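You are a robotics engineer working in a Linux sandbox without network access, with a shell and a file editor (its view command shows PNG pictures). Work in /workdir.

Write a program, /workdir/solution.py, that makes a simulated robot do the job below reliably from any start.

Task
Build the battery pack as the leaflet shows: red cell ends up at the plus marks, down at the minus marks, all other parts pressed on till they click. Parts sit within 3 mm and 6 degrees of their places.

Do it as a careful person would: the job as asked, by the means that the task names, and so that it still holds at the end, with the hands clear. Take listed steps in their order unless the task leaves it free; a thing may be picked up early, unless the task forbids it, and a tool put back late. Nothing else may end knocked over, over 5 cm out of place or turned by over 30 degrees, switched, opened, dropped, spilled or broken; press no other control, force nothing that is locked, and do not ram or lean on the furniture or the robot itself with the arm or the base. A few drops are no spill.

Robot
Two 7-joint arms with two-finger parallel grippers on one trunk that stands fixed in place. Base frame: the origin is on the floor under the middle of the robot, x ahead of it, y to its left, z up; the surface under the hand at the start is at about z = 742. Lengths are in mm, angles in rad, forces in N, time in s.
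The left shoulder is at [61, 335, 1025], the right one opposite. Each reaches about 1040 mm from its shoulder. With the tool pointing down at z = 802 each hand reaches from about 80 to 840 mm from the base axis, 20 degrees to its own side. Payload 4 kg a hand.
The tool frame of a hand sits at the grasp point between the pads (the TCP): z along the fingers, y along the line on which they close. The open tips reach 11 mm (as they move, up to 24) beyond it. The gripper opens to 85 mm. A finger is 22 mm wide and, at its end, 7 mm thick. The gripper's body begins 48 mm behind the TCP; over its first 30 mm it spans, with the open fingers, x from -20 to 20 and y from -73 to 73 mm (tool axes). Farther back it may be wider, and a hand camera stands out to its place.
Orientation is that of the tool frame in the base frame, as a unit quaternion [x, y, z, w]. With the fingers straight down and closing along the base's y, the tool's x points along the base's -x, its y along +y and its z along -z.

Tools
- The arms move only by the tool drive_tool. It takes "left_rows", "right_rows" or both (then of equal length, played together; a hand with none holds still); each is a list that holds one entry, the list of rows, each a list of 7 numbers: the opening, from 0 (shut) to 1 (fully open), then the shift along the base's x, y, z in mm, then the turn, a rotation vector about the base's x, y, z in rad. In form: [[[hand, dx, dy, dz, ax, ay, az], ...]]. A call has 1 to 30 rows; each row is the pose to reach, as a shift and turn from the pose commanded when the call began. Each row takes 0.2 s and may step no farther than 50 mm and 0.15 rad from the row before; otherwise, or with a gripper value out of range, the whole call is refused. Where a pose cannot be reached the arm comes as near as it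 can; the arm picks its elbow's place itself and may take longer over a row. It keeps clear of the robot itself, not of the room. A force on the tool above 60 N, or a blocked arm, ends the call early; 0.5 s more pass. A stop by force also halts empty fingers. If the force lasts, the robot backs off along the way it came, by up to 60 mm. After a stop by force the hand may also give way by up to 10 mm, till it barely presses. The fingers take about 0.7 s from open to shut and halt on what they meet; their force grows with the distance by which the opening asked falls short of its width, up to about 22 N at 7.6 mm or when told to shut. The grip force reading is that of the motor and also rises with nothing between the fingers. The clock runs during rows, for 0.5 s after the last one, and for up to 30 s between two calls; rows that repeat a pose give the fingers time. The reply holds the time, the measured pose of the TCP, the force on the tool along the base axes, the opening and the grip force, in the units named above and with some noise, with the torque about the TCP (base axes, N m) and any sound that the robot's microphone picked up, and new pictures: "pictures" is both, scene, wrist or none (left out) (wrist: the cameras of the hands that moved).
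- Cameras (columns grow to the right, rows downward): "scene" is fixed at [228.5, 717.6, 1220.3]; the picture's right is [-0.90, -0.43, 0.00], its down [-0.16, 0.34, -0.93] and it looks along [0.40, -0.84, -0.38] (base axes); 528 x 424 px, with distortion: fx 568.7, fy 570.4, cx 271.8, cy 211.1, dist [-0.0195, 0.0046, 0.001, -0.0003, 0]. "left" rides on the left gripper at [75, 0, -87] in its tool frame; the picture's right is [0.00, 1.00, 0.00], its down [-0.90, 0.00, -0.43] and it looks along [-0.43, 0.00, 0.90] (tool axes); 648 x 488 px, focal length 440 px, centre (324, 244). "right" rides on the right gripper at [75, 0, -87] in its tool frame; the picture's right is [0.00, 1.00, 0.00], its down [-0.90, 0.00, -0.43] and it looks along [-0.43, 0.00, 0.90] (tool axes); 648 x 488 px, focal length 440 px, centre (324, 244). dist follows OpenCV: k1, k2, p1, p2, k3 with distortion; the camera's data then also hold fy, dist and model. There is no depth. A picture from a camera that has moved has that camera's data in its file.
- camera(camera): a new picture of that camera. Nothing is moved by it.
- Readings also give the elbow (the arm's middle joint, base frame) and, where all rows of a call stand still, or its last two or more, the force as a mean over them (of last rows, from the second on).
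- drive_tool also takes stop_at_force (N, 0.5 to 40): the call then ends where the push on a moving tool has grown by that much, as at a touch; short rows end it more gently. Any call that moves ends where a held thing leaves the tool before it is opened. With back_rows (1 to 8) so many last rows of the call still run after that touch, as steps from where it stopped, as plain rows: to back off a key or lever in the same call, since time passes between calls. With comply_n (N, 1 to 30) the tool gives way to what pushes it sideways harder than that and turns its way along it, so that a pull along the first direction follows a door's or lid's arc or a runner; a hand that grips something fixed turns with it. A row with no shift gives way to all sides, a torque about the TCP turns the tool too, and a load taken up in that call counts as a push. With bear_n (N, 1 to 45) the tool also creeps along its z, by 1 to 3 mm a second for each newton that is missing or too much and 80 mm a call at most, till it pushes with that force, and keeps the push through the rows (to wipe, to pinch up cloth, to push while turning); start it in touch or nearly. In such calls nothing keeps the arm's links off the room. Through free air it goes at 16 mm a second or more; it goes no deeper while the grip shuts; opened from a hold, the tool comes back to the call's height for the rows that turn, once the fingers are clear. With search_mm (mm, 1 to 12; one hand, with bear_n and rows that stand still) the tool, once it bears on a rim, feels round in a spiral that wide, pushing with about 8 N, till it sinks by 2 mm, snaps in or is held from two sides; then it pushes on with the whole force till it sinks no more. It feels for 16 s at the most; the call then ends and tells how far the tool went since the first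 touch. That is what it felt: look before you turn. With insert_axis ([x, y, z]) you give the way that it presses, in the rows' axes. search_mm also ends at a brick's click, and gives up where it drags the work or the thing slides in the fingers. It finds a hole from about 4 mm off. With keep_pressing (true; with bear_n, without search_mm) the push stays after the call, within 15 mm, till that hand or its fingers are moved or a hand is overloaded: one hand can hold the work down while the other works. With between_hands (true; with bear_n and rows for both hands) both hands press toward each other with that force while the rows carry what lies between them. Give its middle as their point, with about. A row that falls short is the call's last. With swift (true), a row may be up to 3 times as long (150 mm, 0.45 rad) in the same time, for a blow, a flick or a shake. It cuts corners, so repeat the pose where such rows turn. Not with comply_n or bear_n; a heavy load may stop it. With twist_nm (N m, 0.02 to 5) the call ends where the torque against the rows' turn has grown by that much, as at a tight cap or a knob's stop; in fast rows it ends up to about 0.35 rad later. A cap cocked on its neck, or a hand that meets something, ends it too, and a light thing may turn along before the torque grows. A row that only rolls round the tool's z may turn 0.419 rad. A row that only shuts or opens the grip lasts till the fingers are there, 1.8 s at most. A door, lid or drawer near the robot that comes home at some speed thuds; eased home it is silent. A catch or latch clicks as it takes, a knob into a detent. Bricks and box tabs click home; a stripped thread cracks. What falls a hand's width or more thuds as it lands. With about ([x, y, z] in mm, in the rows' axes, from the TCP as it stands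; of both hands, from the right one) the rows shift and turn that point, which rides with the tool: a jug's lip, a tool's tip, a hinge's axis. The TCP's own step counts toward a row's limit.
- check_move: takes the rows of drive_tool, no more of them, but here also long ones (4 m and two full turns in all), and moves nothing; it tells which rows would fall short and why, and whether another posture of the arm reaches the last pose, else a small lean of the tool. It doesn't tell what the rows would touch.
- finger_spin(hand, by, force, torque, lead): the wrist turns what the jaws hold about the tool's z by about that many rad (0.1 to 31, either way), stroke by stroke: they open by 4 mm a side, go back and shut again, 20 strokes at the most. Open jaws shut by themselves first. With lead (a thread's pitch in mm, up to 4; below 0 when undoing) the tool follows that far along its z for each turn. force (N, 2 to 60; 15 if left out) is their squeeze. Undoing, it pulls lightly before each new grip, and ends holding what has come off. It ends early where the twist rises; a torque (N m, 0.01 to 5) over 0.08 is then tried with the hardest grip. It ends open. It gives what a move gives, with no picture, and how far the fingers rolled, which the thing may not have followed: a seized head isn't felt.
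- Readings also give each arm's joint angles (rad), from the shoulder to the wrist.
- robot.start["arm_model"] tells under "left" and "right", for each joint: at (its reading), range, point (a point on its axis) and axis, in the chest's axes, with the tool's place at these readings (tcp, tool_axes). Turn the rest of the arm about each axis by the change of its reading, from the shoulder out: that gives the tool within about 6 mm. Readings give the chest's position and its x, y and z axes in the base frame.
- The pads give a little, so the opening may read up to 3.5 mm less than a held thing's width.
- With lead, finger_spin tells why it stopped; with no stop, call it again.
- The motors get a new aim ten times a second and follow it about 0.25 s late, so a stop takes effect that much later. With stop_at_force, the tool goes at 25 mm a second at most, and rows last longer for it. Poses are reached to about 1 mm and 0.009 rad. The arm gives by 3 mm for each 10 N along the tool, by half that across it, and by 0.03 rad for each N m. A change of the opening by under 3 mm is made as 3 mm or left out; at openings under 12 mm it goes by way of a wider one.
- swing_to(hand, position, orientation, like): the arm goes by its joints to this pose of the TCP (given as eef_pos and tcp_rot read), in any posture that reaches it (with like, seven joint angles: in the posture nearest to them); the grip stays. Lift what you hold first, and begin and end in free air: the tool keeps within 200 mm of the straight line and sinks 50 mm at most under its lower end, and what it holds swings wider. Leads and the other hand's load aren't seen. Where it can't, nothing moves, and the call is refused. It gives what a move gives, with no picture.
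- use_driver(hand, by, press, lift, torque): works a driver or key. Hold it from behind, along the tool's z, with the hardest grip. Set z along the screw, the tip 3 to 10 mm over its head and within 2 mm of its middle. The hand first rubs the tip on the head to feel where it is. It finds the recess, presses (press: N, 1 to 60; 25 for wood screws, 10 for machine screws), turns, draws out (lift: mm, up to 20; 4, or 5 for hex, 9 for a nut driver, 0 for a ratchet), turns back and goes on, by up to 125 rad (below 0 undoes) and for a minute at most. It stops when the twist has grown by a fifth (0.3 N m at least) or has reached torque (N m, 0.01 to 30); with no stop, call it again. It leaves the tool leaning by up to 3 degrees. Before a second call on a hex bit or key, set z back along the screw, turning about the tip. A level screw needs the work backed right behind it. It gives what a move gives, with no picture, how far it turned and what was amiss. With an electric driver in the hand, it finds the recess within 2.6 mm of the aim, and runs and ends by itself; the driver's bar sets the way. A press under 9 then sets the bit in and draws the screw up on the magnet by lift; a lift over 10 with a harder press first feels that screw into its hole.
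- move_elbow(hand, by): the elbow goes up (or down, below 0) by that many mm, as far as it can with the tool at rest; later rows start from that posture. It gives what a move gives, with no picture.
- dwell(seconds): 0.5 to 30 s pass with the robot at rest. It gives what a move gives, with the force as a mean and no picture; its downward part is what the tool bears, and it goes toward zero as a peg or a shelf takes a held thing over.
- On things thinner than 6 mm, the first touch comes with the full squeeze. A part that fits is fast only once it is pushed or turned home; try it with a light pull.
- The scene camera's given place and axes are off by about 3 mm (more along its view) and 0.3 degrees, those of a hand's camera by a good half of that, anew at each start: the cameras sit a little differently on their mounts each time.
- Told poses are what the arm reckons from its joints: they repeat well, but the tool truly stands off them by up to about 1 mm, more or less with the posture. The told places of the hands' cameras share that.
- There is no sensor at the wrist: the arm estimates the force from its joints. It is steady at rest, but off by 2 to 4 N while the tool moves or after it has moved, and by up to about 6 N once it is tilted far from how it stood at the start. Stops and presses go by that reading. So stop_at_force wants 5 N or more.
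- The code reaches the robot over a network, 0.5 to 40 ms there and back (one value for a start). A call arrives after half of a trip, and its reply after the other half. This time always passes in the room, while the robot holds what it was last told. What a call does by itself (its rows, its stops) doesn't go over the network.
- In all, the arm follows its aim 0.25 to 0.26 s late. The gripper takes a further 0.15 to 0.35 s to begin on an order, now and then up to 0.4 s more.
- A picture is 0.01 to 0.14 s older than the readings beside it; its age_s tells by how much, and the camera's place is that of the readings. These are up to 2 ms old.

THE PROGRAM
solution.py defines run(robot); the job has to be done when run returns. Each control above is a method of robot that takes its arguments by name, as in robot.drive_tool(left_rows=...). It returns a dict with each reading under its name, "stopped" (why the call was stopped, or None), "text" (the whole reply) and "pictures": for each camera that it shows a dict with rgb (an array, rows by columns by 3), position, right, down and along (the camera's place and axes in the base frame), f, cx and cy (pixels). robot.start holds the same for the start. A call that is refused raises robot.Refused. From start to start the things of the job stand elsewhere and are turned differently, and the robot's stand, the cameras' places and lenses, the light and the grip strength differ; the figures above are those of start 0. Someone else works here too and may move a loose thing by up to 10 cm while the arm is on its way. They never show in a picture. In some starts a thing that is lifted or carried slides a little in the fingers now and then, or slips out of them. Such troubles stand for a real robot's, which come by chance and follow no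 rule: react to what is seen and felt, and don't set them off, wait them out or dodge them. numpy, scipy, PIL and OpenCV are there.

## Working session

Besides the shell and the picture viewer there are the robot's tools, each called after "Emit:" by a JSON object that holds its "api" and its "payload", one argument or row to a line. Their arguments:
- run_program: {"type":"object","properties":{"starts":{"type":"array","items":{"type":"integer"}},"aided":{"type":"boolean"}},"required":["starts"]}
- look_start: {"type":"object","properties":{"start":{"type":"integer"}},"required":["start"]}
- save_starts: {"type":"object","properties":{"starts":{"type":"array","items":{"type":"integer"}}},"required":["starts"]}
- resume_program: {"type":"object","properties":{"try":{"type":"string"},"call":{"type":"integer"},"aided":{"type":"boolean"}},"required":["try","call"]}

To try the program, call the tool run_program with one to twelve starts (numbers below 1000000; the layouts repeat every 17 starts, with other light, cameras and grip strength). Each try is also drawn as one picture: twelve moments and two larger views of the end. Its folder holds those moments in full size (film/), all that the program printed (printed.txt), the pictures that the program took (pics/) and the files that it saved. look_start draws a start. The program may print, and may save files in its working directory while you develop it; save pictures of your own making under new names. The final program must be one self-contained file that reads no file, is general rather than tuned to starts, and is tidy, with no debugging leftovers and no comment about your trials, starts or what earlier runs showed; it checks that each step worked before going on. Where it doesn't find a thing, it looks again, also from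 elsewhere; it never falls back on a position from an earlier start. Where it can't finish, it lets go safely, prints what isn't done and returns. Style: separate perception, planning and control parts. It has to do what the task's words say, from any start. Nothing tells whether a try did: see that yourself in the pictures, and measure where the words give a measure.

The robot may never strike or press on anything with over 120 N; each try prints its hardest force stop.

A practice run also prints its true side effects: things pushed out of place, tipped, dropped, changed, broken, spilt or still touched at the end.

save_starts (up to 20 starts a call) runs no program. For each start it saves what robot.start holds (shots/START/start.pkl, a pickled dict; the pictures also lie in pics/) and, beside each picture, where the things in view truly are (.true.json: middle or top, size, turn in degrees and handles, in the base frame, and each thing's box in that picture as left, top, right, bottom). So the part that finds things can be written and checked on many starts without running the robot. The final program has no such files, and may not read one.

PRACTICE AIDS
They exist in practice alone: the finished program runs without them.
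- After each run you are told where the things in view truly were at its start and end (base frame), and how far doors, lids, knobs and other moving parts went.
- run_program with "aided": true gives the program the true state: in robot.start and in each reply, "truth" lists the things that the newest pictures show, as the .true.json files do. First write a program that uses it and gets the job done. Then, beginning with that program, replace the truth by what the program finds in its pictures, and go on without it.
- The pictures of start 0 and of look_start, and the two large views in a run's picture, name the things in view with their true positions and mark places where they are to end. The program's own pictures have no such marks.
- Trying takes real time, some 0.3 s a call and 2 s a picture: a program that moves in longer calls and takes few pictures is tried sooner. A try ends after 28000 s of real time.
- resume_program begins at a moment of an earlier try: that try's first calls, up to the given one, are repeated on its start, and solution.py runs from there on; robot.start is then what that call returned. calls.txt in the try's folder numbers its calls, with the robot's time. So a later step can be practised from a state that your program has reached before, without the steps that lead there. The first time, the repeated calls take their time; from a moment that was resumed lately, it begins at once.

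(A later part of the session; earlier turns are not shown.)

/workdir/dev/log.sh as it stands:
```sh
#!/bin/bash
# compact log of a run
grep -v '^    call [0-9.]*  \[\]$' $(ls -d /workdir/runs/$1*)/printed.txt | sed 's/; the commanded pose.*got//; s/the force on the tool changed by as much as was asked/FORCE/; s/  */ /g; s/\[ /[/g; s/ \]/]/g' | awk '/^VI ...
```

```bash
cd /workdir && sed -n 100,112p src/b_shapes.py; sed -n 1,75p src/c_vision.py
```

```text
def gripper_shape(width):
    """The hand in its tool frame, with its linkage, body and cameras."""
    tip, half = tip_reach(width), width / 2
    knuckle, crank = np.array([half + 26, tip - 52]), np.array([62.5, -67 - 0.33 * width])
    back = block(-7.5, 7.5, half + 6.6, half + 13.5, tip - 42, tip - 6.5, ANY)
    finger = [block(-13.5, 13.5, half + 1, half + 14, tip - 52, tip - 39, ANY),
              Solid(bar(knuckle, crank, 6.5), -13.5, 13.5, ANY).placed(SIDEWAYS),
              Solid(bar(np.array([half + 10, tip - 46]), knuckle, 6), -13.5, 13.5, ANY).placed(SIDEWAYS),
              Solid(bar(np.array([half + 3, tip - 58]), np.array([13.0, -86]), 6.5), -19, 19, ANY).placed(SIDEWAYS)]
    body = [Solid([(-42, -95), (42, -95), (42, -78), (16, -48), (-16, -48), (-42, -78)], -19, 19, ANY).placed(SIDEWAYS),
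            drum(40, -250, -88, ANY), block(-56, -32, -18, 18, -130, -86, ANY),
            block(38, 95, -18, 18, -120, -86, ANY), block(30, 88, -46, 46, -175, -120, ANY)]
    return Shape(pad_solids(width) + [s.placed(turn("z", side)) for s in [back, *finger] for side in (0, 180)] + body)


# ======================================================================================
# Perception: pictures, and fitting a shape to them
# ======================================================================================

MAT_TINT = np.array([0.645, 1.0, 0.825])
PAINT_WEIGHT = {DARK: 0.25, LIGHT: 0.6, GREY: 0.5, RED: 1.5, CLUTTER: 0.4, ANY: 0.0}
SIGHT_LINES = unit(np.array([(x, y, z) for x in range(-2, 3) for y in range(-2, 3)
                             for z in range(-2, 3) if max(abs(x), abs(y), abs(z)) == 2], float))


def ramp(values, zero, one):
    return np.clip((values - zero) / (one - zero), 0, 1)


def band(values, low_zero, low_one, high_one, high_zero):
    return ramp(values, low_zero, low_one) * ramp(values, high_zero, high_one)


def white_balance(rgb, gains):
    """Gains that give the green mat its own tint; the old ones where too little of it shows."""
    pixels = rgb[::4, ::4].reshape(1, -1, 3)
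    hue, saturation, value = cv2.cvtColor(pixels * gains, cv2.COLOR_RGB2HSV)[0].T
    mat = (abs(hue - 149) < 19) & (abs(saturation - 0.35) < 0.1) & (abs(value - 0.58) < 0.33)
    if mat.mean() < 0.08:
        return gains
    tint = np.median(pixels[0, mat] / pixels[0, mat, 1:2], axis=0)
    return (MAT_TINT / tint).astype(np.float32)


def paint_maps(rgb):
    """How well each pixel fits each paint, from 0 to 1."""
    hue, saturation, value = cv2.split(cv2.cvtColor(rgb, cv2.COLOR_RGB2HSV))
    hue = (hue + 30) % 360 - 30
    saturation = saturation * value / np.maximum(value, 0.2)
    neutral = ramp(saturation, 0.27, 0.17)
    maps = np.zeros(hue.shape + (ANY + 1,), np.float32)
    maps[..., DARK] = neutral * ramp(value, 0.62, 0.42)
    maps[..., LIGHT] = neutral * ramp(value, 0.32, 0.55)
    maps[..., GREY] = neutral * ramp(value, 0.18, 0.32)
    maps[..., RED] = band(hue, -25, -12, 12, 21) * ramp(saturation, 0.25, 0.42)
    maps[..., ORANGE] = band(hue, 16, 24, 42, 50) * ramp(saturation, 0.48, 0.58)
    maps[..., GOLD] = band(hue, 18, 28, 58, 70) * ramp(saturation, 0.2, 0.4)
    maps[..., TEAL] = band(hue, 158, 166, 193, 201) * ramp(saturation, 0.32, 0.44)
    glare = ramp(value, 0.45, 0.75)
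    maps[..., BLUE] = band(hue, 200, 210, 235, 245) * ramp(saturation + 0.17 * glare, 0.38, 0.47)
    maps[..., BOARD] = (band(hue, 70, 90, 140, 146) * ramp(saturation + 0.08 * glare, 0.12, 0.22)
                        + band(hue, 140, 146, 150, 157) * ramp(saturation, 0.46, 0.54))
    maps[..., MAT] = band(hue, 138, 145, 157, 163) * band(saturation, 0.22, 0.28, 0.44, 0.5)
    wood = band(hue, 20, 27, 50, 62) * band(saturation, 0.22, 0.29, 0.5, 0.58)
    maps[..., CLUTTER] = 1 - np.maximum(maps[..., MAT], wood)
    return maps


class View:
    """One picture of a hand camera, with what is known about that hand."""

    def __init__(self, shot, mount, gains):
        picture, self.tool = shot.picture, shot.tool
        rgb = picture["rgb"].astype(np.float32) / 255
        self.gains = white_balance(rgb, gains)
        self.rgb = cv2.GaussianBlur(rgb * self.gains, (0, 0), 0.6)
        self.maps = paint_maps(self.rgb)
        self.size = np.array(rgb.shape[1::-1])
        self.focal, self.centre = picture["f"], np.array([picture["cx"], picture["cy"]]) - 0.5
        axes = Rotation.from_matrix(np.array([picture[k] for k in ("right", "down", "along")]).T).as_matrix()
        camera = self.tool @ mount @ inverse(self.tool) @ pose(picture["position"], axes)
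        self.eye, self.axes = camera[:3, 3], camera[:3, :3]
        self.lens = np.vstack([np.c_[self.focal * np.eye(2), self.centre], UP]) @ inverse(camera)[:3]
        self.hand = gripper_shape(round(shot.width, 1))
        self.hidden = self.cover(self.hand, self.tool, grow=3)
        self.hidden[[0, -1]] = self.hidden[:, [0, -1]] = True
        self.claim([])
```

```bash
cd /workdir && cat src/e_arm.py src/f_plan.py
```

```text
# ======================================================================================
# Planning: postures and ways
# ======================================================================================

def tool_down(position, yaw, pitch=0.0):
    """A tool pose with the fingers down, turned by `yaw` and tipped away from its camera by `pitch`."""
    return shift(*position) @ turn("z", yaw) @ turn("y", 180 - pitch)


class Arm:
    """The kinematics of one arm, in the postures that have the elbow straight up."""

    MARGINS = np.array([0.3, 0.3, 0.3, 0.27, 0.5, 0.1, 0.2])
    LINK_BALLS = [(1, 3, 0.5, 60), (1, 3, 1.0, 75), (3, 5, 0.33, 55), (3, 5, 0.67, 55), (3, 5, 1.0, 62)]

    def __init__(self, start, hand):
        model = start["arm_model"][hand]
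        chest = pose(start["chest position"], np.array(start["chest axes"]).T)
        self.known = np.array(model["at"])
        self.limits = np.array(model["range"]) + np.outer(self.MARGINS, (1, -1))
        self.points = carry(chest, np.array(model["point"]))
        self.axes = unit(np.array(model["axis"]) @ chest[:3, :3].T)
        self.tool = chest @ pose(model["tcp"], np.array(model["tool_axes"]).T)
        tool, points, axes = (value[0] for value in self.forward(np.zeros((1, 7))))
        self.signs, self.upright = np.sign(axes.sum(axis=1)), tool[:3, :3]
        self.shoulder = np.r_[points[0, :2], points[1, 2]]
        self.offset = points[5, 1] - points[0, 1]
        self.upper, self.fore, self.last = np.diff([*points[[1, 3, 5], 2], tool[2, 3]])

    def forward(self, joints):
        """Tool poses, and the points and axes of the joints, for a stack of postures."""
        frame = np.tile(np.eye(4), (len(joints), 1, 1))
        points, axes = [], []
        for angles, point, axis in zip((joints - self.known).T, self.points, self.axes):
            points.append(frame[:, :3, :3] @ point + frame[:, :3, 3])
            axes.append(frame[:, :3, :3] @ axis)
            frame = frame @ nudged(np.eye(4), np.outer(angles, np.r_[0, 0, 0, axis]), point)
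        return frame @ self.tool, np.stack(points, axis=1), np.stack(axes, axis=1)

    def solve(self, tools):
        """Postures for a stack of tool poses, and which of them lie well within the limits."""
        x, y, z = (tools[:, :3, 3] - self.last * tools[:, :3, 2] - self.shoulder).T
        out = np.sqrt(np.maximum(x ** 2 + y ** 2 - self.offset ** 2, 1))
        heading = np.arctan2(y, x) - np.arctan2(self.offset, out)
        bend = np.arccos(np.clip((out ** 2 + z ** 2 - self.upper ** 2 - self.fore ** 2)
                                 / (2 * self.upper * self.fore), -1, 1))
        lean = np.arctan2(out, z) - np.arctan2(self.fore * np.sin(bend), self.upper + self.fore * np.cos(bend))
        forearm = Rotation.from_euler("ZY", np.c_[heading, lean + bend]).as_matrix()
        wrist = np.swapaxes(forearm, 1, 2) @ tools[:, :3, :3] @ self.upright.T
        tip = np.arccos(np.clip(wrist[:, 2, 2], -1, 1))
        joints = self.signs * np.c_[heading, lean, np.zeros(len(x)), bend, np.arctan2(wrist[:, 1, 2], wrist[:, 0, 2]),
                                    tip, np.arctan2(wrist[:, 2, 1], -wrist[:, 2, 0])]
        return joints, ((joints > self.limits[:, 0]) & (joints < self.limits[:, 1])).all(axis=1) & (tip > 0.25)

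    def room_left(self, joints, fixtures):
        """For a stack of postures: how far the arm's links keep from the fixtures."""
        points = self.forward(joints)[1]
        middles = np.stack([(1 - share) * points[:, a] + share * points[:, b] for a, b, share, _ in self.LINK_BALLS], 1)
        gaps = [shape.gaps(carry(inverse(frame), middles))[..., shape.bulky].min(axis=-1) for shape, frame in fixtures]
        return (np.min(gaps, axis=0) - [ball[3] for ball in self.LINK_BALLS]).min(axis=1)


def studs(solids, spacing):
    """The corners of some solids, and points spread over their edges and faces."""
    points = []
    for solid in solids:
        for start, end in solid.corners[solid.edges[:, :2]]:
            points.append(np.linspace(start, end, 2 + int(np.linalg.norm(end - start) / spacing)))
    points = np.vstack(points + [solid.surface(spacing)[0] for solid in solids])
    first = np.unique(np.round(points / spacing), axis=0, return_index=True)[1]
    return np.vstack([points[first]] + [solid.corners for solid in solids if len(solid.corners) < 20])


@lru_cache(maxsize=64)
def hand_points(width, opening):
    """Points on the fingers and on the rest of a hand that closes from `opening` to `width`."""
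    solids = gripper_shape(opening).solids
    fingertips, linkage, body = solids[:4], solids[4:-5], solids[-5:]
    return (studs(fingertips + pad_solids(width), 4.5), np.vstack([studs(linkage, 9.0), studs(body, 18.0)]))


class Relief:
    """Height maps of some bodies, grown sideways by several radii.
    What is above them can always leave straight up."""

    def __init__(self, bodies, low, high, step, radii):
        self.low, self.step = np.array(low[:2], float), step
        self.heights = np.zeros(np.ceil((high[:2] - self.low) / step).astype(int), np.float32)
        for shape, frame in bodies:
            for solid in shape.solids:
                if not solid.is_print:
                    self.add(solid.placed(frame))
        discs = [np.hypot(*np.mgrid[-int(r):int(r) + 1, -int(r):int(r) + 1]) <= r for r in np.divide(radii, step)]
        self.maps = np.stack([cv2.dilate(self.heights, disc.astype(np.uint8)).ravel() for disc in discs], axis=-1)

    def add(self, solid):
        corners = (solid.corners[:, :2] - self.low) / self.step
        (x0, y0), (x1, y1) = np.clip([corners.min(axis=0), corners.max(axis=0) + 2], 0, self.heights.shape).astype(int)
        if x1 > x0 and y1 > y0:
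            mask = np.zeros((x1 - x0, y1 - y0), np.uint8)
            cv2.fillConvexPoly(mask, cv2.convexHull(((corners - (x0, y0))[:, ::-1] * 16).astype(np.int32)), 1, shift=4)
            roofs = solid.normals[solid.normals[:, 2] > 0.05]
            places = (np.argwhere(mask) + (x0, y0)) * self.step + self.low
            top = (((solid.corners @ roofs.T).max(axis=0) - places @ roofs[:, :2].T) / roofs[:, 2]).min(axis=1)
            window = self.heights[x0:x1, y0:y1]
            window[mask > 0] = np.maximum(window[mask > 0], np.minimum(top, solid.corners[:, 2].max()))

    def cells(self, points):
        index = np.clip((points[..., :2] - self.low) / self.step + 0.5, 0, np.array(self.heights.shape) - 1)
        return index[..., 0].astype(np.int32) * self.heights.shape[1] + index[..., 1].astype(np.int32)

    def grade(self, frames, points, headroom):
        """For points in each of a stack of frames: how many of the maps they all clear."""
        places = carry(frames.astype(np.float32), points.astype(np.float32))
        return (places[..., 2:] - headroom > self.maps[self.cells(places)]).all(axis=1).sum(axis=1)


class Router:
    """Finds ways in joint space on which an arm, its hand and its load keep clear of everything."""

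    RADII = (4, 8, 16, 28)
    TOLL = np.array([1000.0, 3.0, 0.8, 0.2, 0.0])       # for each step, by the grade of its clearance
    STEP = 0.04

    def __init__(self, arm, scene, opening, load):
        room = scene.room
        self.arm, self.fixtures = arm, room.fixtures
        self.relief = Relief([room.ground, *scene.bodies()], room.low - 200, room.high + 400, 4.0, self.RADII)
        self.points = np.vstack([*hand_points(opening, opening), *load])

    def toll(self, start, end):
        count = math.ceil(abs(end - start).max() / self.STEP) + 2
        joints = np.linspace(start, end, count)[1:-1]
        grades = self.relief.grade(self.arm.forward(joints)[0], self.points, headroom=14.0)
        grades[self.arm.room_left(joints, self.fixtures) < 5] = 0
        return 0.7 + abs(end - start).max() + self.TOLL[grades].sum()

    def route(self, start, end, hub):
        """The postures to pass, the last being `end`."""
        if self.toll(start, end) < 1.5 + abs(end - start).max():
            return [end]
        raised = [posture + lift * np.array([0, -1, 0, 0, 0, 0.5, 0])
                  for posture in (start, end) for lift in (0.12, 0.3)]
        nodes = [start, end, *raised]
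        for arm, wrist in itertools.product(((raised[0] + raised[2]) / 2, hub), (start, end)):
            nodes.append(np.r_[arm[:6], wrist[6]])
        tolls = np.zeros((len(nodes), len(nodes)))
        for first, second in itertools.combinations(range(len(nodes)), 2):
            tolls[first, second] = self.toll(nodes[first], nodes[second])
        totals, before = dijkstra(tolls, directed=False, indices=1, return_predecessors=True)
        if totals[0] >= self.TOLL[0]:
            raise Trouble("the arm has no free way")
        way = [before[0]]
        while way[-1] != 1:
            way.append(before[way[-1]])
        return [nodes[index] for index in way]


# ======================================================================================
# Planning: grips, and the moves that bring a part to its seat
# ======================================================================================

@dataclass(eq=False)
class Seat:
    """A part's place in the pack."""
    label: str
    kind: Kind
    frame: np.ndarray       # in the base's frame
    entry: float            # how high over its place the part first meets what takes it
    presses: tuple = ()     # the points of the part on which it is pressed till it clicks
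    dodge: float = 0.0      # the hand comes down this far back along its axis, to pass an overhang
    peek: float = 0.0       # the part is held this far aside for a look, as it would hide the base


SEATS = [*(Seat("a cell with its red end up", KINDS["cell"], shift(x, 0, 39.5), 16) for x in SOCKET_X[::2]),
         *(Seat("a cell with its red end down", KINDS["cell"], shift(x, 0, 39.5) @ OVERTURNED, 16)
           for x in SOCKET_X[1::2]),
         Seat("the holder", KINDS["holder"], shift(0, 0, 66), 17, [(0, 0, 18)], peek=35.0),
         *(Seat("a link", KINDS["link"], shift(x, 0, 74), 10, [(0, 0, 23)]) for x in SOCKET_X[1::2] + 13),
         Seat("the cap", KINDS["cap"], shift(SOCKET_X[0], 0, 74), 10, [(0, 0, 29)]),
         Seat("the module", KINDS["module"], shift(158, 0, 9), 8, [(0, 0, 20)]),
         Seat("the fuse", KINDS["fuse"], shift(-150, 0, 6.5), 10.5, [(0, 0, 32)], dodge=22.0)]


@dataclass(eq=False)
class Grip:
    """One way to hold a part."""
    tool: np.ndarray        # in the part's frame
    width: float
    cost: float
    firm: bool              # the pads lie flat on the part, so that it can be fitted with this grip


def grips(axis, width, anchor, reach, tilts=range(-165, 181, 15), turns=(0,), rolls=(0,), cost=0.0):
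    """Grips that close along an axis of the part, tilted about it, with the pads' corners
    `reach` beyond a point. A roll sets the pads askew, which brings a far part within reach."""
    closing = {"x": turn("z", 90), "y": np.eye(4), "z": turn("y", 90) @ turn("z", 90)}[axis]
    for tilt, half_turn, roll in itertools.product(tilts, turns, rolls):
        slant = math.radians(abs((tilt + 45) % 90 - 45))
        depth = (reach - 8 * math.sin(slant)) / math.cos(slant)
        tool = (shift(*anchor) @ closing @ turn("x", roll) @ turn("y", 180 + tilt) @ turn("z", half_turn)
                @ shift(z=depth - tip_reach(width)))
        yield Grip(tool, width, cost + abs(roll) / 4, roll == 0)


BOTH_WAYS, ASKEW = (0, 180), (-15, 15)
FROM_ABOVE, FROM_ASIDE = range(-45, 46, 15), [*range(-135, -44, 15), *range(45, 136, 15)]
GRIPS = {
    "cell": [*grips("y", 21, (0, 0, 18), 7, range(-90, 91, 15)),
             *grips("y", 21, (0, 0, -18), 7, range(90, 271, 15)),
             *grips("y", 21, (0, 0, 0), 6, FROM_ASIDE, cost=0.5),
             *grips("z", 70, (0, 0, 0), 6, (0,), BOTH_WAYS, cost=4.0)],
    "holder": [grip for x in (0, -40, 40, -75, 75) for rolls, reach in (((0,), 5.5), (ASKEW, -1))
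               for grip in grips("y", 31, (x, 0, 9), reach, FROM_ABOVE, BOTH_WAYS, rolls, cost=abs(x) / 20)],
    "link": [*grips("y", 22.6, (0, 0, 16), 3.5), *grips("x", 50, (0, 0, 16), 3.5, cost=1.0),
             *grips("y", 22.6, (0, 0, 16), 3.5, FROM_ABOVE, rolls=ASKEW)],
    "cap": [*grips("y", 24, (0, 0, 16), 3.5)],
    "module": [*grips("x", 30, (0, 0, 14), 3.5, turns=BOTH_WAYS), *grips("y", 50, (0, 0, 14), 3.5, turns=BOTH_WAYS),
               *grips("x", 30, (0, 0, 14), 3.5, FROM_ABOVE, BOTH_WAYS, ASKEW)],
    "fuse": [*grips("x", 28.8, (0, 0, 10), 2.0, (-60, -45, -30, 30, 45, 60)),
             *grips("x", 28.8, (0, 0, 17), 2.0, cost=1.5), *grips("z", 32, (0, 0, 16), 2.0, cost=5.0)],
    "press": [*grips("y", 0, (0, 0, 0), -2.5, range(-30, 31, 10))],
    "look": [Grip(turn("z", yaw) @ shift(-45 - 2.4 * pitch, 0, 100 - pitch) @ turn("y", 180 - pitch), 71, 0.0, False)
             for yaw in range(0, 360, 30) for pitch in (-25, 0, 20)]}
TWINS = {name: np.array([turn("z", 360 * index / count) for index in range(count)]) for name, count in
         {"cell": 24, "cap": 24, "link": 2, "fuse": 2, "holder": 1, "module": 1, "press": 24, "look": 1}.items()}
LIFT = 90.0         # a hand comes down to a part, and leaves, by this much
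HOPELESS = 1000.0   # the cost of a way that does not lead to the seat


@dataclass
class Hold:
    """How a hand takes or leaves a part at one place."""
    hand: str
    grip: Grip
    frame: np.ndarray       # of the part
    opening: float

    @property
    def tool(self):
        return self.frame @ self.grip.tool


@dataclass
class Move:
    """One carry of a part, and what it and the carries after it cost."""
    take: Hold
    leave: Hold
    seats: bool             # it ends on the base and not on the table
    cost: float


class Place:
    """A pose of a part, with the cost of holding it there for each hand and grip."""

    MARGINS = (7.0, 3.0)        # between the open pads and the part
    FINGER_TOLL = np.array([np.inf, 5.0, 2.0, 0.6, 0.0, 0.0])       # by the grade of their clearance
    BODY_TOLL = np.array([np.inf, 12.0, 5.0, 2.0, 0.6, 0.0])
    STEEPEST = 62.0

    def __init__(self, planner, name, frame, relief, dodge=0.0):
        self.grips, twins, margins = GRIPS[name], TWINS[name], self.MARGINS[dodge > 0:]
        if len(twins) > 2 and abs(frame[2, 2]) < 0.99:
            frame = frame @ turn("z", math.degrees(math.atan2(frame[2, 1], frame[2, 0])))
        self.frames = frame @ twins
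        tools = self.frames @ np.array([grip.tool for grip in self.grips])[:, None]
        tools[..., :2, 3] -= dodge * tools[..., :2, 2]
        pitch = np.degrees(np.arccos(np.clip(-tools[..., 2, 2], -1, 1)))
        costs = np.full((len(HANDS), *pitch.shape), np.inf)
        steep = pitch < self.STEEPEST
        for index, hand in enumerate(HANDS):
            costs[index, steep] = planner.posture_cost(hand, tools[steep]) + (pitch[steep] / 20) ** 2
        widths = np.array([grip.width for grip in self.grips])
        crowding = np.full((len(margins), *pitch.shape), np.inf)
        for width, (index, margin) in itertools.product(set(widths), enumerate(margins)):
            some = np.isfinite(costs).any(axis=0) & (widths == width)[:, None]
            fingers, body = hand_points(width, width + 2 * margin)
            crowding[index, some] = 0.8 * index + np.maximum(self.FINGER_TOLL[relief.grade(tools[some], fingers, 1.5)],
                                                             self.BODY_TOLL[relief.grade(tools[some], body, 4.0)])
        costs += crowding.min(axis=0) + np.array([grip.cost for grip in self.grips])[:, None]
        self.openings = widths[:, None] + 2 * np.array(margins)[crowding.argmin(axis=0)]
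        self.twins, self.costs = costs.argmin(axis=2), costs.min(axis=2).ravel()

    def hold(self, choice):
        hand, grip = divmod(choice, len(self.grips))
        twin = self.twins[hand, grip]
        return Hold(HANDS[hand], self.grips[grip], self.frames[twin], self.openings[grip, twin])


class Planner:
    """Chooses hands, grips and, where one carry will not do, places to set a part down in between."""

    REGRASP = 12.0      # the cost of setting a part down and taking it anew

    def __init__(self, arms, scene, joints):
        self.arms, self.scene, self.joints = arms, scene, joints

    def posture_cost(self, hand, tools):
        """The cost of coming down to each of some tool poses; infinite where the arm can't."""
        arm = self.arms[hand]
        (low, reached), (high, also) = arm.solve(tools), arm.solve(shift(z=LIFT) @ tools)
        good = reached & also & (abs(high - low).max(axis=1) < 0.8)
        costs = np.full(len(tools), np.inf)
        room = np.minimum(*(arm.room_left(joints[good], self.scene.room.fixtures) for joints in (low, high)))
        costs[good] = (np.where(room > 8, 2 * ramp(room, 40, 8), np.inf) + 2 * ramp(high[good, 3], 0.7, 0.3)
                       + ramp(abs(low[good, 4]), 1.2, 2.2) + 0.15 * abs(low[good, 6] - self.joints(hand)[6]))
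        return costs

    def relief(self, middle, *but):
        return Relief([self.scene.room.ground, *self.scene.bodies(*but)], middle - 280, middle + 280, 1.0,
                      (1.5, 3, 5, 8, 12))

    def place(self, thing, frame, dodge=0.0):
        return Place(self, thing.kind.name, frame, self.relief(frame[:3, 3], thing), dodge)

    def spots(self, thing):
        """Free places on the table on which a part may be set down."""
        room, kind = self.scene.room, thing.kind
        relief = Relief(self.scene.bodies(thing), GRID[0, 0], GRID[-1, -1] + 1, GRID_STEP, [0])
        free = GRID_STEP * cv2.distanceTransform(
            ((relief.heights == 0) & room.holds(GRID, 30)).astype(np.uint8), cv2.DIST_L2, 3)
        worth = np.minimum(free, 110) - 0.12 * np.hypot(GRID[..., 0] - 480, GRID[..., 1])
        worth[(GRID[..., 0] < 320) | (abs(GRID[..., 0] - room.mat_low[0]) < 30)] = -np.inf
        for _ in range(4):
            spot = GRID.reshape(-1, 3)[worth.argmax()]
            worth[np.linalg.norm(GRID - spot, axis=-1) < 110] = -np.inf
            near = self.relief(spot, thing)
            for rest in map(kind.resting, kind.rests[:kind.steady]):
                round_top = len(TWINS[kind.name]) > 2 and abs(rest[2, 2]) > 0.9
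                x, y, _ = carry(rest, kind.shape.centre[None])[0]
                for yaw in range(0, 360, 360 if round_top else 30):
                    frame = pose(spot + room.floor(spot) * UP) @ turn("z", yaw) @ shift(-x, -y) @ rest
                    if free.ravel()[relief.cells(carry(frame, kind.shape.skin[0]))].min() > 15:
                        yield Place(self, kind.name, frame, near)

    def seat_place(self, thing, seat):
        """A seat asks for a firm grip, and more of its pose than a place on the table does."""
        place = self.place(thing, self.scene.base.frame @ seat.frame, seat.dodge)
        place.costs = np.where([grip.firm for grip in place.grips] * len(HANDS), 2 * place.costs, np.inf)
        return place

    def direct(self, start, goal):
        choice = (start.costs + goal.costs).argmin()
        return Move(start.hold(choice), goal.hold(choice), True, (start.costs + goal.costs)[choice])

    def roundabout(self, thing, start, goal):
        """The first carry of the cheapest way that leads over the table."""
        spots = list(self.spots(thing))
        if not spots:
            raise Trouble("there is no free place on the table")
        costs = np.array([spot.costs for spot in spots])
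        onward = (costs + goal.costs).min(axis=1)
        for _ in range(2):
            onward = np.minimum(onward, (costs + (costs + onward[:, None]).min(axis=0)).min(axis=1) + self.REGRASP)
        totals = start.costs + costs + np.minimum(onward, HOPELESS)[:, None] + self.REGRASP
        spot, choice = np.unravel_index(totals.argmin(), totals.shape)
        return Move(start.hold(choice), spots[spot].hold(choice), False, totals[spot, choice])

    def choose(self, seat):
        """The part that is easiest to bring to a seat, and its next carry."""
        things = [thing for thing in self.scene.all(seat.kind.name) if thing.frame is not None]
        if not things or self.scene.base.frame is None:
            raise Trouble(f"{seat.label if self.scene.base.frame is not None else 'the base'} is not to be found")
        goal = self.seat_place(things[0], seat)
        starts = [self.place(thing, thing.frame) for thing in things]
        moves = [self.direct(start, goal) for start in starts]
        if min(move.cost for move in moves) > 2 * self.REGRASP:
            moves = [min(move, self.roundabout(thing, start, goal), key=lambda way: way.cost)
                     for move, thing, start in zip(moves, things, starts)]
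        thing, move = min(zip(things, moves), key=lambda pair: pair[1].cost)
        if move.cost > HOPELESS:
            raise Trouble("no hand can bring it to its place")
        return thing, move

    def aside(self, load):
        """Where to set down what a hand holds."""
        choice = HANDS.index(load.hand) * len(GRIPS[load.thing.kind.name]) + GRIPS[load.thing.kind.name].index(load.grip)
        spot = min(self.spots(load.thing), key=lambda place: place.costs[choice], default=None)
        if spot is None or spot.costs[choice] > HOPELESS:
            raise Trouble("there is no free place on the table")
        return spot.hold(choice)

    def options(self, name, frame, busy, *but):
        """The ways to press on or look at a point, cheapest first. A hand that is at work is preferred."""
        place = Place(self, name, frame, self.relief(frame[:3, 3], *but))
        costs = place.costs + np.repeat([2.0 * (hand not in busy) for hand in HANDS], len(place.grips))
        holds = [place.hold(choice) for choice in np.argsort(costs) if np.isfinite(costs[choice])]
        if not holds:
            raise Trouble(f"no hand can {name} there")
        return holds

    def pressing(self, thing, frame, busy):
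        return self.options("press", frame, busy, thing)[0]

    def viewpoints(self, point, busy=HANDS):
        """Hands and tool poses for two views of a place on the table, from different sides."""
        first, *rest = self.options("look", shift(*point[:2], TABLE_Z), busy)
        apart = [hold for hold in rest if np.linalg.norm((hold.tool - first.tool) @ (75, 0, -87, 1)) > 130]
        return [(hold.hand, shift(z=LIFT) @ hold.tool) for hold in [first, *apart[:1]]]
```

```bash
cd /workdir && cat src/g_rig.py src/h_build.py; cat dev/resume.py dev/lib.py dev/v.py; dev/log.sh 017 | head -40
```

```text
# ======================================================================================
# Control: the robot's basic moves
# ======================================================================================

class Rig:
    """The robot, moved by absolute poses."""

    def __init__(self, robot):
        self.robot, self.reading = robot, dict(robot.start)
        self.aim = {hand: self.tool(hand) for hand in HANDS}
        self.opening = {hand: 1.0 for hand in HANDS}
        self.clicks = 0

    def tool(self, hand):
        return pose(self.reading[hand + "_eef_pos"],
                    Rotation.from_quat(self.reading[hand + "_tcp_rot"]).as_matrix())

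    def joints(self, hand):
        return np.array(self.reading[hand + "_joint angles"])

    def width(self, hand):
        return self.reading[hand + "_width"]

    def force(self, hand):
        return np.array(self.reading[hand + "_contact_force"])

    def call(self, control, **arguments):
        """Returns why the call was stopped, or None."""
        try:
            reply = control(**arguments)
        except self.robot.Refused as refusal:
            raise Trouble(f"the robot refused a move: {refusal}") from None
        self.reading.update(reply)
        self.clicks += "click" in reply["text"].lower()
        LOG('   ', control.__name__, reply['time_s'], reply['stopped'] or '', [l for l in reply['text'].split('\n') if ':' not in l or not l.startswith(('left', 'right', 'chest', 'time', 'stopped'))])
        return reply["stopped"]

    def drive(self, hand, *goals, width=None, step=45.0, **options):
        """Goes through some poses by straight lines. Returns why it stopped, or None."""
        if width is not None:
            self.opening[hand] = 0.0 if width <= 0 else min((width + 1.2) / 88, 1.0)
        start, rows = self.aim[hand], [np.zeros(6)]
        for goal in goals or [start]:
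            way = np.r_[(goal - start)[:3, 3], rotation_between(start, goal)]
            count = max(np.linalg.norm((way - rows[-1])[:3]) / step, np.linalg.norm((way - rows[-1])[3:]) / 0.1, 1)
            rows.extend(np.linspace(rows[-1], way, math.ceil(count) + 1)[1:])
        stopped = self.call(self.robot.drive_tool, **options,
                            **{hand + "_rows": [[[self.opening[hand], *row.tolist()] for row in rows[1:]]]})
        if not stopped:
            self.aim[hand] = goal
        elif "on the row's line" in stopped:
            along = unit((rows[-1] - rows[-2])[:3])
            self.aim[hand] = shift(*along * (along @ (self.tool(hand) - goal)[:3, 3])) @ goal
        else:
            self.aim[hand] = self.tool(hand)
        return stopped

    def swing(self, hand, goal, joints):
        """Goes by the joints to a pose. Returns why it stopped, or None."""
        stopped = self.call(self.robot.swing_to, hand=hand, position=goal[:3, 3].tolist(), like=joints.tolist(),
                            orientation=Rotation.from_matrix(goal[:3, :3]).as_quat().tolist())
        self.aim[hand] = self.tool(hand) if stopped else goal
        return stopped

    def shot(self, hand):
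        picture = self.robot.camera(camera=hand)["pictures"][hand]
        LOG(end='') if setattr(self, 'last_shot', (picture, self.tool(hand), self.width(hand))) or setattr(self, 'last_hand', hand) else None
        return Shot(picture, self.tool(hand), self.width(hand))


# ======================================================================================
# Control: the job
# ======================================================================================

PARK = {"left": tool_down((290, 330, 1100), 70), "right": tool_down((290, -330, 1100), -70)}
HUB = {"left": tool_down((420, 170, 1050), 70), "right": tool_down((420, -170, 1050), -70)}
SURVEY = [("left", (480, 170, 1080), 40), ("left", (630, 70, 1070), 35), ("left", (400, -20, 1080), 90),
          ("right", (400, -80, 1080), -90), ("right", (500, -250, 1080), -80),
          ("right", (670, -290, 1070), -40), ("right", (610, -70, 1070), -25)]
WIDE_OPEN = 86.0
TOUCH = 8.0         # the force that ends a move where nothing should be in the way


@dataclass
class Load:
    """A part in a hand."""
    thing: Thing
    hand: str
    grip: Grip
    frame: np.ndarray       # in the tool's frame


class Builder:
    """Looks, plans and moves, one part after the other."""

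    def __init__(self, robot):
        self.rig = Rig(robot)
        self.arms = {hand: Arm(robot.start, hand) for hand in HANDS}
        self.cameras = {hand: HandCamera() for hand in HANDS}
        self.scene = self.planner = self.load = None
        self.away = set(HANDS)      # the hands that are not parked

    # ---- moving ------------------------------------------------------------------

    def posture(self, hand, tool):
        return self.arms[hand].solve(tool[None])[0][0]

    def move(self, hand, *goals, **options):
        """A straight move that should meet nothing."""
        self.check(self.rig.drive(hand, *goals, **options))

    def check(self, stopped):
        load = self.load
        if load and self.rig.width(load.hand) < load.grip.width - 7:
            self.load = None
            load.thing.lose(self.rig.tool(load.hand) @ load.frame)
            raise Trouble(f"the {load.thing.kind.name} slipped out of the hand")
        if stopped:
            raise Trouble(stopped)

    def swing(self, hand, tool):
        """Goes to a pose in free air on a way that keeps clear of everything known."""
        arm, way = self.arms[hand], [self.posture(hand, tool)]
        if self.scene:
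            load = [carry(self.load.frame, studs(self.load.thing.kind.shape.solids, 9.0))
                    for _ in range(bool(self.load and self.load.hand == hand))]
            router = Router(arm, self.scene, round(self.rig.width(hand)), load)
            way = router.route(self.rig.joints(hand), way[0], self.posture(hand, HUB[hand]))
        for joints in way[:-1]:
            self.hop(hand, joints)
        self.hop(hand, way[-1], tool)

    def hop(self, hand, joints, tool=None, splits=3):
        """One swing to a posture; two shorter ones where the robot refuses it."""
        try:
            stopped = self.rig.swing(hand, self.arms[hand].forward(joints[None])[0][0] if tool is None else tool, joints)
        except Trouble:
            LOG('REFUSED', self.rig.joints(hand), joints.round(2))
            if not splits:
                raise
            self.hop(hand, (self.rig.joints(hand) + joints) / 2, None, splits - 1)
            return self.hop(hand, joints, tool, splits - 1)
        self.check(stopped)

    def park(self, hand):
        if hand in self.away:
            self.swing(hand, PARK[hand])
            self.away.discard(hand)

    def travel(self, hand, tool):
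        """Brings a hand to a pose over the table, with the other one out of its way."""
        self.park(HANDS[hand == HANDS[0]])
        self.away.add(hand)
        self.swing(hand, tool)

    # ---- looking -----------------------------------------------------------------

    def look(self, hand):
        view = self.cameras[hand].view(self.rig.shot(hand))
        KEEP(self, view)
        return view

    def tour(self):
        """Shots of the whole table."""
        for hand, position, yaw in SURVEY:
            self.travel(hand, tool_down(position, yaw))
            yield hand, self.rig.shot(hand)

    def survey(self):
        start = self.rig.robot.start
        shots = [(hand, Shot(start["pictures"][hand], self.rig.tool(hand), self.rig.width(hand))) for hand in HANDS]
        shots += self.tour()
        for hand in HANDS:
            self.cameras[hand].calibrate([shot for owner, shot in shots if owner == hand])
        views = [self.cameras[hand].view(shot) for hand, shot in shots]
        self.scene = Scene(views)
        self.scene.search(views, self.scene.things)
        self.planner = Planner(self.arms, self.scene, self.rig.joints)

    def look_round(self, point):
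        """Two views of a place, from different sides."""
        views = []
        for hand, tool in self.planner.viewpoints(point):
            self.travel(hand, tool)
            views.append(self.look(hand))
        return views

    def find(self, things):
        """Looks for those of the things whose places are not known: near where they were, then everywhere."""
        for thing in things:
            if thing.frame is None and thing.last_seen is not None:
                self.scene.search(self.look_round(thing.last_seen), [thing])
        lost = [thing for thing in things if thing.frame is None]
        if lost:
            self.scene.search([self.cameras[hand].view(shot) for hand, shot in self.tour()], lost)

    def watch_load(self, *anchors):
        """Sees anew, in one picture, how the load sits in the hand and where some things are."""
        load = self.load
        view = self.look(load.hand)
        load.frame = self.scene.in_hand(load.thing.kind, load.frame, view, load.grip.firm)
        for thing in anchors:
            if not self.scene.track(thing, [view], [(load.thing.kind.shape, view.tool @ load.frame)]):
                self.scene.search([view], [thing])
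                raise Trouble(f"the {thing.kind.name} is not where it was")

    # ---- handling ----------------------------------------------------------------

    def take(self, thing, hold):
        hand = hold.hand
        self.travel(hand, shift(z=LIFT) @ hold.tool)
        self.move(hand, width=hold.opening)
        thing.frame, view = hold.frame, self.look(hand)
        if not self.scene.track(thing, [view]) or spread(thing.kind.shape, thing.frame, hold.frame) > 6:
            raise Trouble(f"the {thing.kind.name} is not where it was")
        tool = thing.frame @ hold.grip.tool
        self.move(hand, shift(z=LIFT - 25) @ tool, tool, stop_at_force=TOUCH)
        self.move(hand, width=0)
        LOG('grip', self.rig.width(hand), 'servo', (self.rig.tool(hand) - tool)[:3, 3].round(1), self.rig.force(hand))
        if abs(self.rig.width(hand) - hold.grip.width) > 4:
            self.move(hand, width=hold.opening)
            raise Trouble(f"the fingers missed the {thing.kind.name}")
        error = (inverse(self.rig.tool(hand)) @ tool)[:3, 3] * (1, 0, 1)
        self.load, thing.frame = Load(thing, hand, hold.grip, shift(*error) @ inverse(hold.grip.tool)), None
        self.move(hand, shift(z=LIFT) @ tool, step=20)

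    def tool_for(self, frame, height=0.0):
        """The tool pose that has the load at a height over a pose."""
        return shift(z=height) @ frame @ inverse(self.load.frame)

    def release(self, opening, dodge=0.0):
        load, self.load = self.load, None
        load.thing.frame = self.rig.tool(load.hand) @ load.frame
        self.move(load.hand, width=opening)
        back = self.rig.aim[load.hand] @ shift(z=-dodge)
        self.move(load.hand, back, shift(z=LIFT + self.rig.aim[load.hand][2, 3] - back[2, 3]) @ back, step=20)

    def set_down(self, hold):
        hand = hold.hand
        self.travel(hand, self.tool_for(hold.frame, LIFT))
        self.watch_load()
        self.move(hand, self.tool_for(hold.frame, LIFT - 20), self.tool_for(hold.frame, 8), stop_at_force=TOUCH)
        self.rig.drive(hand, self.tool_for(hold.frame, -3), step=1.0, stop_at_force=5)
        self.check(None)
        LOG('set down', (self.rig.tool(hand) @ self.load.frame - hold.frame)[:3, 3].round(1), self.rig.force(hand))
        self.release(hold.opening)

    def insert(self, seat, hold):
        """Puts the load into its seat, correcting the aim from pictures till it goes in."""
        hand, base = hold.hand, self.scene.base
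        place = inverse(base.frame) @ hold.frame
        dodge, across = shift(*-seat.dodge * hold.tool[:3, 2] * (1, 1, 0)), hold.frame[:3, 1]
        peek = shift(*seat.peek * across * np.sign(across @ (self.arms[hand].shoulder - hold.frame[:3, 3])))
        self.travel(hand, peek @ dodge @ self.tool_for(hold.frame, LIFT))
        self.watch_load(base)
        over = [peek @ self.tool_for(base.frame @ place, height) for height in (LIFT - 3, seat.entry + 7)]
        self.move(hand, dodge @ over[0], dodge @ over[1], over[1], stop_at_force=TOUCH)
        for attempt in range(4):
            self.watch_load(base)
            goal = base.frame @ place
            if seat.peek:
                self.move(hand, self.tool_for(goal, seat.entry + 7), step=12)
            lag = shift(*(self.rig.aim[hand] @ self.load.frame - self.rig.tool(hand) @ self.load.frame)[:3, 3] * (1, 1, 0))
            self.move(hand, lag @ self.tool_for(goal, seat.entry + 3))
            LOG('lag', lag[:3, 3].round(1), 'now', (inverse(goal) @ self.rig.tool(hand) @ self.load.frame)[:3, 3].round(1), self.rig.force(hand))
            stopped = self.rig.drive(hand, lag @ self.tool_for(goal, -10), step=1.2, stop_at_force=14)
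            self.check(None)
            height = (self.rig.tool(hand) @ self.load.frame - goal)[2, 3]
            LOG('ended', (inverse(goal) @ self.rig.tool(hand) @ self.load.frame)[:3, 3].round(1), self.rig.force(hand), 'clicks', self.rig.clicks)
            if height < seat.entry - 4:
                return self.release(hold.opening, seat.dodge)
            self.move(hand, self.tool_for(goal, seat.entry + 7), peek @ self.tool_for(goal, seat.entry + 7), step=12)
        raise Trouble(f"{seat.label} would not go in")

    def press(self, thing, frame, point):
        """Pushes a part home with the shut fingertips."""
        hold = self.planner.pressing(thing, frame @ shift(*point), self.away)
        hand = hold.hand
        self.move(hand, width=0)
        self.travel(hand, shift(z=LIFT) @ hold.tool)
        self.move(hand, shift(z=12) @ hold.tool, stop_at_force=TOUCH)
        for force in (6, 12, 25):
            self.rig.drive(hand, shift(z=-25) @ self.rig.aim[hand], step=1.0, stop_at_force=force)
            LOG('pressed', force, (self.rig.tool(hand) - hold.tool)[:3, 3].round(1) + (0, 0, 2.5), self.rig.force(hand), 'clicks', self.rig.clicks)
        self.move(hand, shift(z=LIFT) @ hold.tool)

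    def fit(self, thing, seat, hold):
        place = inverse(self.scene.base.frame) @ hold.frame
        self.insert(seat, hold)
        for point in seat.presses:
            self.press(thing, self.scene.base.frame @ place, point)
        hand = next(iter(self.away))
        self.move(hand, width=WIDE_OPEN if seat.presses else None)
        if not self.scene.join(thing, seat, place, [self.look(hand)]):
            raise Trouble(f"{seat.label} does not sit right")

    def recover(self):
        """Raises the hands, and sets down what one of them holds."""
        for hand in self.away:
            rise = min(TABLE_Z + 190 - self.rig.aim[hand][2, 3], LIFT)
            if rise > 10:
                self.rig.drive(hand, shift(z=rise) @ self.rig.aim[hand], step=20)
        if self.load:
            self.set_down(self.planner.aside(self.load))

    def fill(self, seat):
        scene = self.scene
        for _ in range(9):
            try:
                self.find([scene.base, *scene.all(seat.kind.name)])
                thing, move = self.planner.choose(seat)
                LOG('PLAN', seat.label, thing.middle.round(), move.take.hand, 'seats' if move.seats else 'table', round(move.cost, 1))
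                self.take(thing, move.take)
                if move.seats:
                    return self.fit(thing, seat, move.leave)
                self.set_down(move.leave)
            except Trouble as trouble:
                LOG('TROUBLE', trouble)
                self.recover()
        raise Trouble(f"{seat.label} could not be fitted")

    def build(self):
        self.survey()
        for seat in SEATS:
            if seat not in self.scene.seated:
                self.fill(seat)
        for hand in HANDS:
            self.park(hand)


def run(robot):
    builder = Builder(robot)
    try:
        builder.build()
        print("The battery pack is built.")
    except Trouble as trouble:
        print("Not done:", trouble)
"""python dev/resume.py RUN VIEW : writes solution.py that goes on from that picture of that run; prints the call number"""
import sys,glob,pickle,base64,re,subprocess
sys.path.insert(0,'/workdir/dev')
run=glob.glob(f'/workdir/runs/{sys.argv[1]}*')[0]; n=int(sys.argv[2]); start=int(run.split('start')[-1])
D=pickle.load(open(f'{run}/view{n:03d}.pkl','rb')); del D['shot']
st=D.get('start') or pickle.load(open(f'/workdir/shots/{start}/start.pkl','rb'))
D['start']={k:st[k] for k in ('arm_model','chest position','chest axes')}
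t=None
for l in open(run+'/printed.txt'):
    m=re.match(r'\s+call ([0-9.]+)',l)
    if m: t=float(m.group(1))
    if l.strip()==f'VIEW {n}': break
calls=[l.split() for l in open(run+'/calls.txt') if l[0].isdigit()]
k=[int(c[0]) for c in calls if abs(float(c[1])-t)<0.11 and c[3]!='camera'][-1]
subprocess.run('/workdir/dev/make.sh')
open('/workdir/solution.py','a').write('''

def resumed(self):
    import pickle, base64
    D = pickle.loads(base64.b64decode(%r))
    for h in HANDS:
        self.cameras[h].mount = D['mount'][h]
    self.cameras[D['hand']].gains = D['gains']
    room = object.__new__(Room); room.find_leaflet = lambda views: D['room'][2]
    room.place(*D['room'][:2], None)
    sc = self.scene = object.__new__(Scene); sc.room = room
    sc.things = [Thing(KINDS[n], f) for n, f in D['things']]; sc.base = sc.things[0]; sc.seated = {}
    solids = list(BASE.solids)
    for seat, (n, place) in zip(SEATS, D['seated']):
        sc.seated[seat] = Thing(KINDS[n]), place; solids += [x.placed(place) for x in KINDS[n].shape.solids]
    sc.base.kind = replace(sc.base.kind, shape=Shape(solids, BASE.spacing))
    self.planner = Planner(self.arms, sc, self.rig.joints); self.away = {D['hand']}
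    self.rig.opening = {h: min((self.rig.width(h) + 1.2) / 88, 1.0) for h in HANDS}
    assert not D['load']
Builder.survey = resumed
_run = run
def run(robot):
    import pickle, base64
    robot.start.update(pickle.loads(base64.b64decode(%r)))
    _run(robot)
''' % (base64.b64encode(pickle.dumps(D)), base64.b64encode(pickle.dumps(D['start']))))
print('try',run.split('/')[-1],'call',k)
import sys,os,pickle,json,time,types
sys.path.insert(0,'/workdir/dev')
import numpy as np, cv2
from mont import mont
np.set_printoptions(suppress=True,linewidth=170,precision=2)
def source(letters='abcdefgh'):
    return ''.join(open('/workdir/src/'+f).read() for f in sorted(os.listdir('/workdir/src')) if f[0] in letters and f.endswith('.py'))
def load(letters='abcdefgh'):
    path='/workdir/dev/built_%d.py'%os.getpid(); src=source(letters)
    m=types.ModuleType('built'); sys.modules['built']=m
    import linecache; linecache.cache['built.py']=(len(src),None,src.splitlines(True),'built.py')
    exec(compile(src,'built.py','exec'),m.__dict__)
    return {k:v for k,v in m.__dict__.items() if not k.startswith('__')}
G=load(); globals().update(G)
def survey(s):
    D=pickle.load(open(f'/workdir/data/sv{s}.pkl','rb')); cams={h:HandCamera() for h in HANDS}
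    for h in HANDS: cams[h].calibrate([Shot(d['pic'],d['tool'],d['width']) for d in D if d['hand']==h])
    views=[cams[d['hand']].view(Shot(d['pic'],d['tool'],d['width'])) for d in D]
    th={}
    for d in D:
        for t in d['truth'] or []: th[(t['name'],tuple(t['centre']))]=t
    return views,list(th.values()),cams
def draw(v,items,s=1,box=None,col=(255,0,255)):
    x0,y0,x1,y1=box or (0,0,648,488)
    im=cv2.resize((v.rgb[y0:y1,x0:x1,::-1]*255).clip(0,255).astype(np.uint8),None,fx=s,fy=s,interpolation=cv2.INTER_CUBIC)
    for sh,T in items:
        e=(v.eye-T[:3,3])@T[:3,:3]; front=sh.normals@e>sh.offsets
        E=sh.edges[(front[sh.edges[:,2]]|front[sh.edges[:,3]])&~(front[sh.edges[:,2]]&front[sh.edges[:,3]]&((sh.normals[sh.edges[:,2]]*sh.normals[sh.edges[:,3]]).sum(1)>0.8))]
        P=np.vstack([np.linspace(sh.corners[a],sh.corners[b],int(np.clip(np.linalg.norm(sh.corners[a]-sh.corners[b])*s/2.5,2,400))) for a,b in E[:,:2]])
        d=np.linalg.norm(P-e,axis=1); dep,_=sh.cast(e,(P-e)/d[:,None]); P=P[dep>d-0.5]
        px,z=v.project(carry(T,P)); px=((px[z>10]+0.5-[x0,y0])*s-0.5).round().astype(int)
        px=px[(px>=0).all(1)&(px<im.shape[1::-1]).all(1)]; im[px[:,1],px[:,0]]=col
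    return im
def around(v,P,w,h):
    u,r=v.project(np.array(P,float))[0]; x0=int(np.clip(u-w/2,0,648-w)); y0=int(np.clip(r-h/2,0,488-h)); return x0,y0,x0+w,y0+h
import glob
def kept(run,n):
    """view, scene, load of a kept picture"""
    D=pickle.load(open(glob.glob(f'/workdir/runs/{run}*')[0]+f'/view{n:03d}.pkl','rb'))
    v=View(Shot(*D['shot']),D['mount'][D['hand']],D['gains'])
    room=object.__new__(Room); room.find_leaflet=lambda views:D['room'][2]; room.place(*D['room'][:2],None)
    sc=object.__new__(Scene); sc.room=room; sc.things=[Thing(KINDS[n],f) for n,f in D['things']]; sc.base=sc.things[0]; sc.seated={}
    solids=list(BASE.solids)
    for seat,(n,place) in zip(SEATS,D['seated']):
        sc.seated[seat]=Thing(KINDS[n]),place; solids+=[x.placed(place) for x in KINDS[n].shape.solids]
    sc.base.kind=replace(sc.base.kind,shape=Shape(solids,BASE.spacing)); sc.start=D.get('start')
    return v,sc,D['load'] and (KINDS[D['load'][0]],D['load'][1])
def sheet(ims,cols,path='/workdir/dev/m1.png',s=1):
    ims=[cv2.resize(i,None,fx=s,fy=s,interpolation=cv2.INTER_AREA) for i in ims]; ims+=[ims[0]*0]*(-len(ims)%cols)
    cv2.imwrite(path,np.vstack([np.hstack(ims[k:k+cols]) for k in range(0,len(ims),cols)]))
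"""python dev/v.py RUN n n n [-r raw] [-s scale]: kept pictures with what was believed before them"""
from lib import *
a=sys.argv[1:]; raw='-r' in a; s=float(a[a.index('-s')+1]) if '-s' in a else 1
ns=[int(x) for x in a[1:(a.index('-s') if '-s' in a else None)] if x.isdigit()]; ims=[]
for n in ns:
    v,sc,ld=kept(a[0],n); items=[] if raw else [t.body for t in sc.things if t.frame is not None]+([(ld[0].shape,v.tool@ld[1])] if ld else [])
    im=draw(v,items); cv2.putText(im,str(n),(5,20),0,.7,(0,255,255),2); ims.append(im)
sheet(ims,min(len(ims),2 if s>.8 else 3),s=s)
PLAN the holder [687. 11. 751.] left seats 5.8
V1 track holder [0.7 -0.7 0.] [-0.1 0.2 -0.1] found 0.94 len 2220
grip 30.8 servo [0.3 -0.3 -0.] [-0.2 2.2 -2.8]
V2 in hand holder [-0.8 -0.3 0.6] [-0. -0.8 0.1] found 0.60 len 2145
track base [0.4 0.2 -0.6] [0.3 -0.1 0.] found 0.83 len 1265
V3 in hand holder [-0.1 -0. 1.7] [-0. 1.1 0.] found 0.85 len 2135
track base [-0.1 0. 0.] [-0.1 0.1 -0.1] found 0.84 len 1825
lag [-0.1 0.3 0.] now [-0. 0.3 20.2] [0.5 1.4 -1.1]
 call 271.8 stopped in row 25 (left hand): FORCE []
ended [0.4 -0. 0.9] [-1.1 2.4 -0.9] clicks 0
 call 285.6 stopped in row 18 (left hand): FORCE []
pressed 6 [-0.4 -1.4 0.6] [-0.6 -0.4 -0.3] clicks 0
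 call 289.0 stopped in row 15 (left hand): FORCE []
pressed 12 [0. -1.4 -1.1] [-0.9 -0.9 0.4] clicks 0
 call 293.9 stopped in row 22 (left hand): FORCE ['heard: snap']
pressed 25 [0.1 -1.9 -3.] [-0.7 -1.4 1.] clicks 0
V4 track base [-1.8 2.4 0.1] [0.2 -0.1 1.] found 0.64 len 1640
join holder [-5.1 0.1 0.3] [0.2 0.1 0.1] found 0.87 len 2065
TROUBLE the holder does not sit right
V5 V6 TROUBLE the holder is not to be found
V7 V8 TROUBLE the holder is not to be found
V9 V10 TROUBLE the holder is not to be found
V11 V12 TROUBLE the holder is not to be found
V13 V14 TROUBLE the holder is not to be found
V15 V16 TROUBLE the holder is not to be found
V17 V18 TROUBLE the holder is not to be found
V19 V20 TROUBLE the holder is not to be found
Not done: the holder could not be fitted
```

```bash
cd /workdir && ls runs | tail -5; ls runs/017*/ runs/017*/film | head -60; sed -n 1,3p runs/017*/calls.txt; awk '$2>255 && $2<305' runs/017*/calls.txt | cut -c1-250; python dev/v.py 017 3 4
```

```text
013_start9
014_start0
015_start0
016_start0
017_start0
runs/017_start0/:
calls.txt
film
film.png
pics
printed.txt
solution.py
view001.pkl
view002.pkl
view003.pkl
view004.pkl
view005.pkl
view006.pkl
view007.pkl
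view008.pkl
view009.pkl
view010.pkl
view011.pkl
view012.pkl
view013.pkl
view014.pkl
view015.pkl
view016.pkl
view017.pkl
view018.pkl
view019.pkl
view020.pkl

runs/017_start0/film:
00_248s.png
01_278s.png
02_294s.png
03_332s.png
04_352s.png
05_394s.png
06_417s.png
07_465s.png
08_492s.png
09_547s.png
10_579s.png
11_631s.png
1 3.3 s swing_to
2 5.2 s swing_to
3 5.2 s camera
143 255.2 s drive_tool
144 256.5 s drive_tool
145 258.0 s drive_tool
146 259.9 s swing_to
147 259.9 s camera
148 263.6 s drive_tool
149 263.7 s camera
150 265.3 s drive_tool
151 266.0 s drive_tool
152 271.8 s drive_tool
153 272.9 s drive_tool
154 274.7 s drive_tool
155 276.6 s drive_tool
156 277.7 s swing_to
157 281.4 s drive_tool
158 285.6 s drive_tool
159 289.0 s drive_tool
160 293.9 s drive_tool
161 295.0 s drive_tool
162 296.7 s drive_tool
163 296.7 s camera
164 300.7 s swing_to
165 303.7 s swing_to
166 303.7 s camera
```

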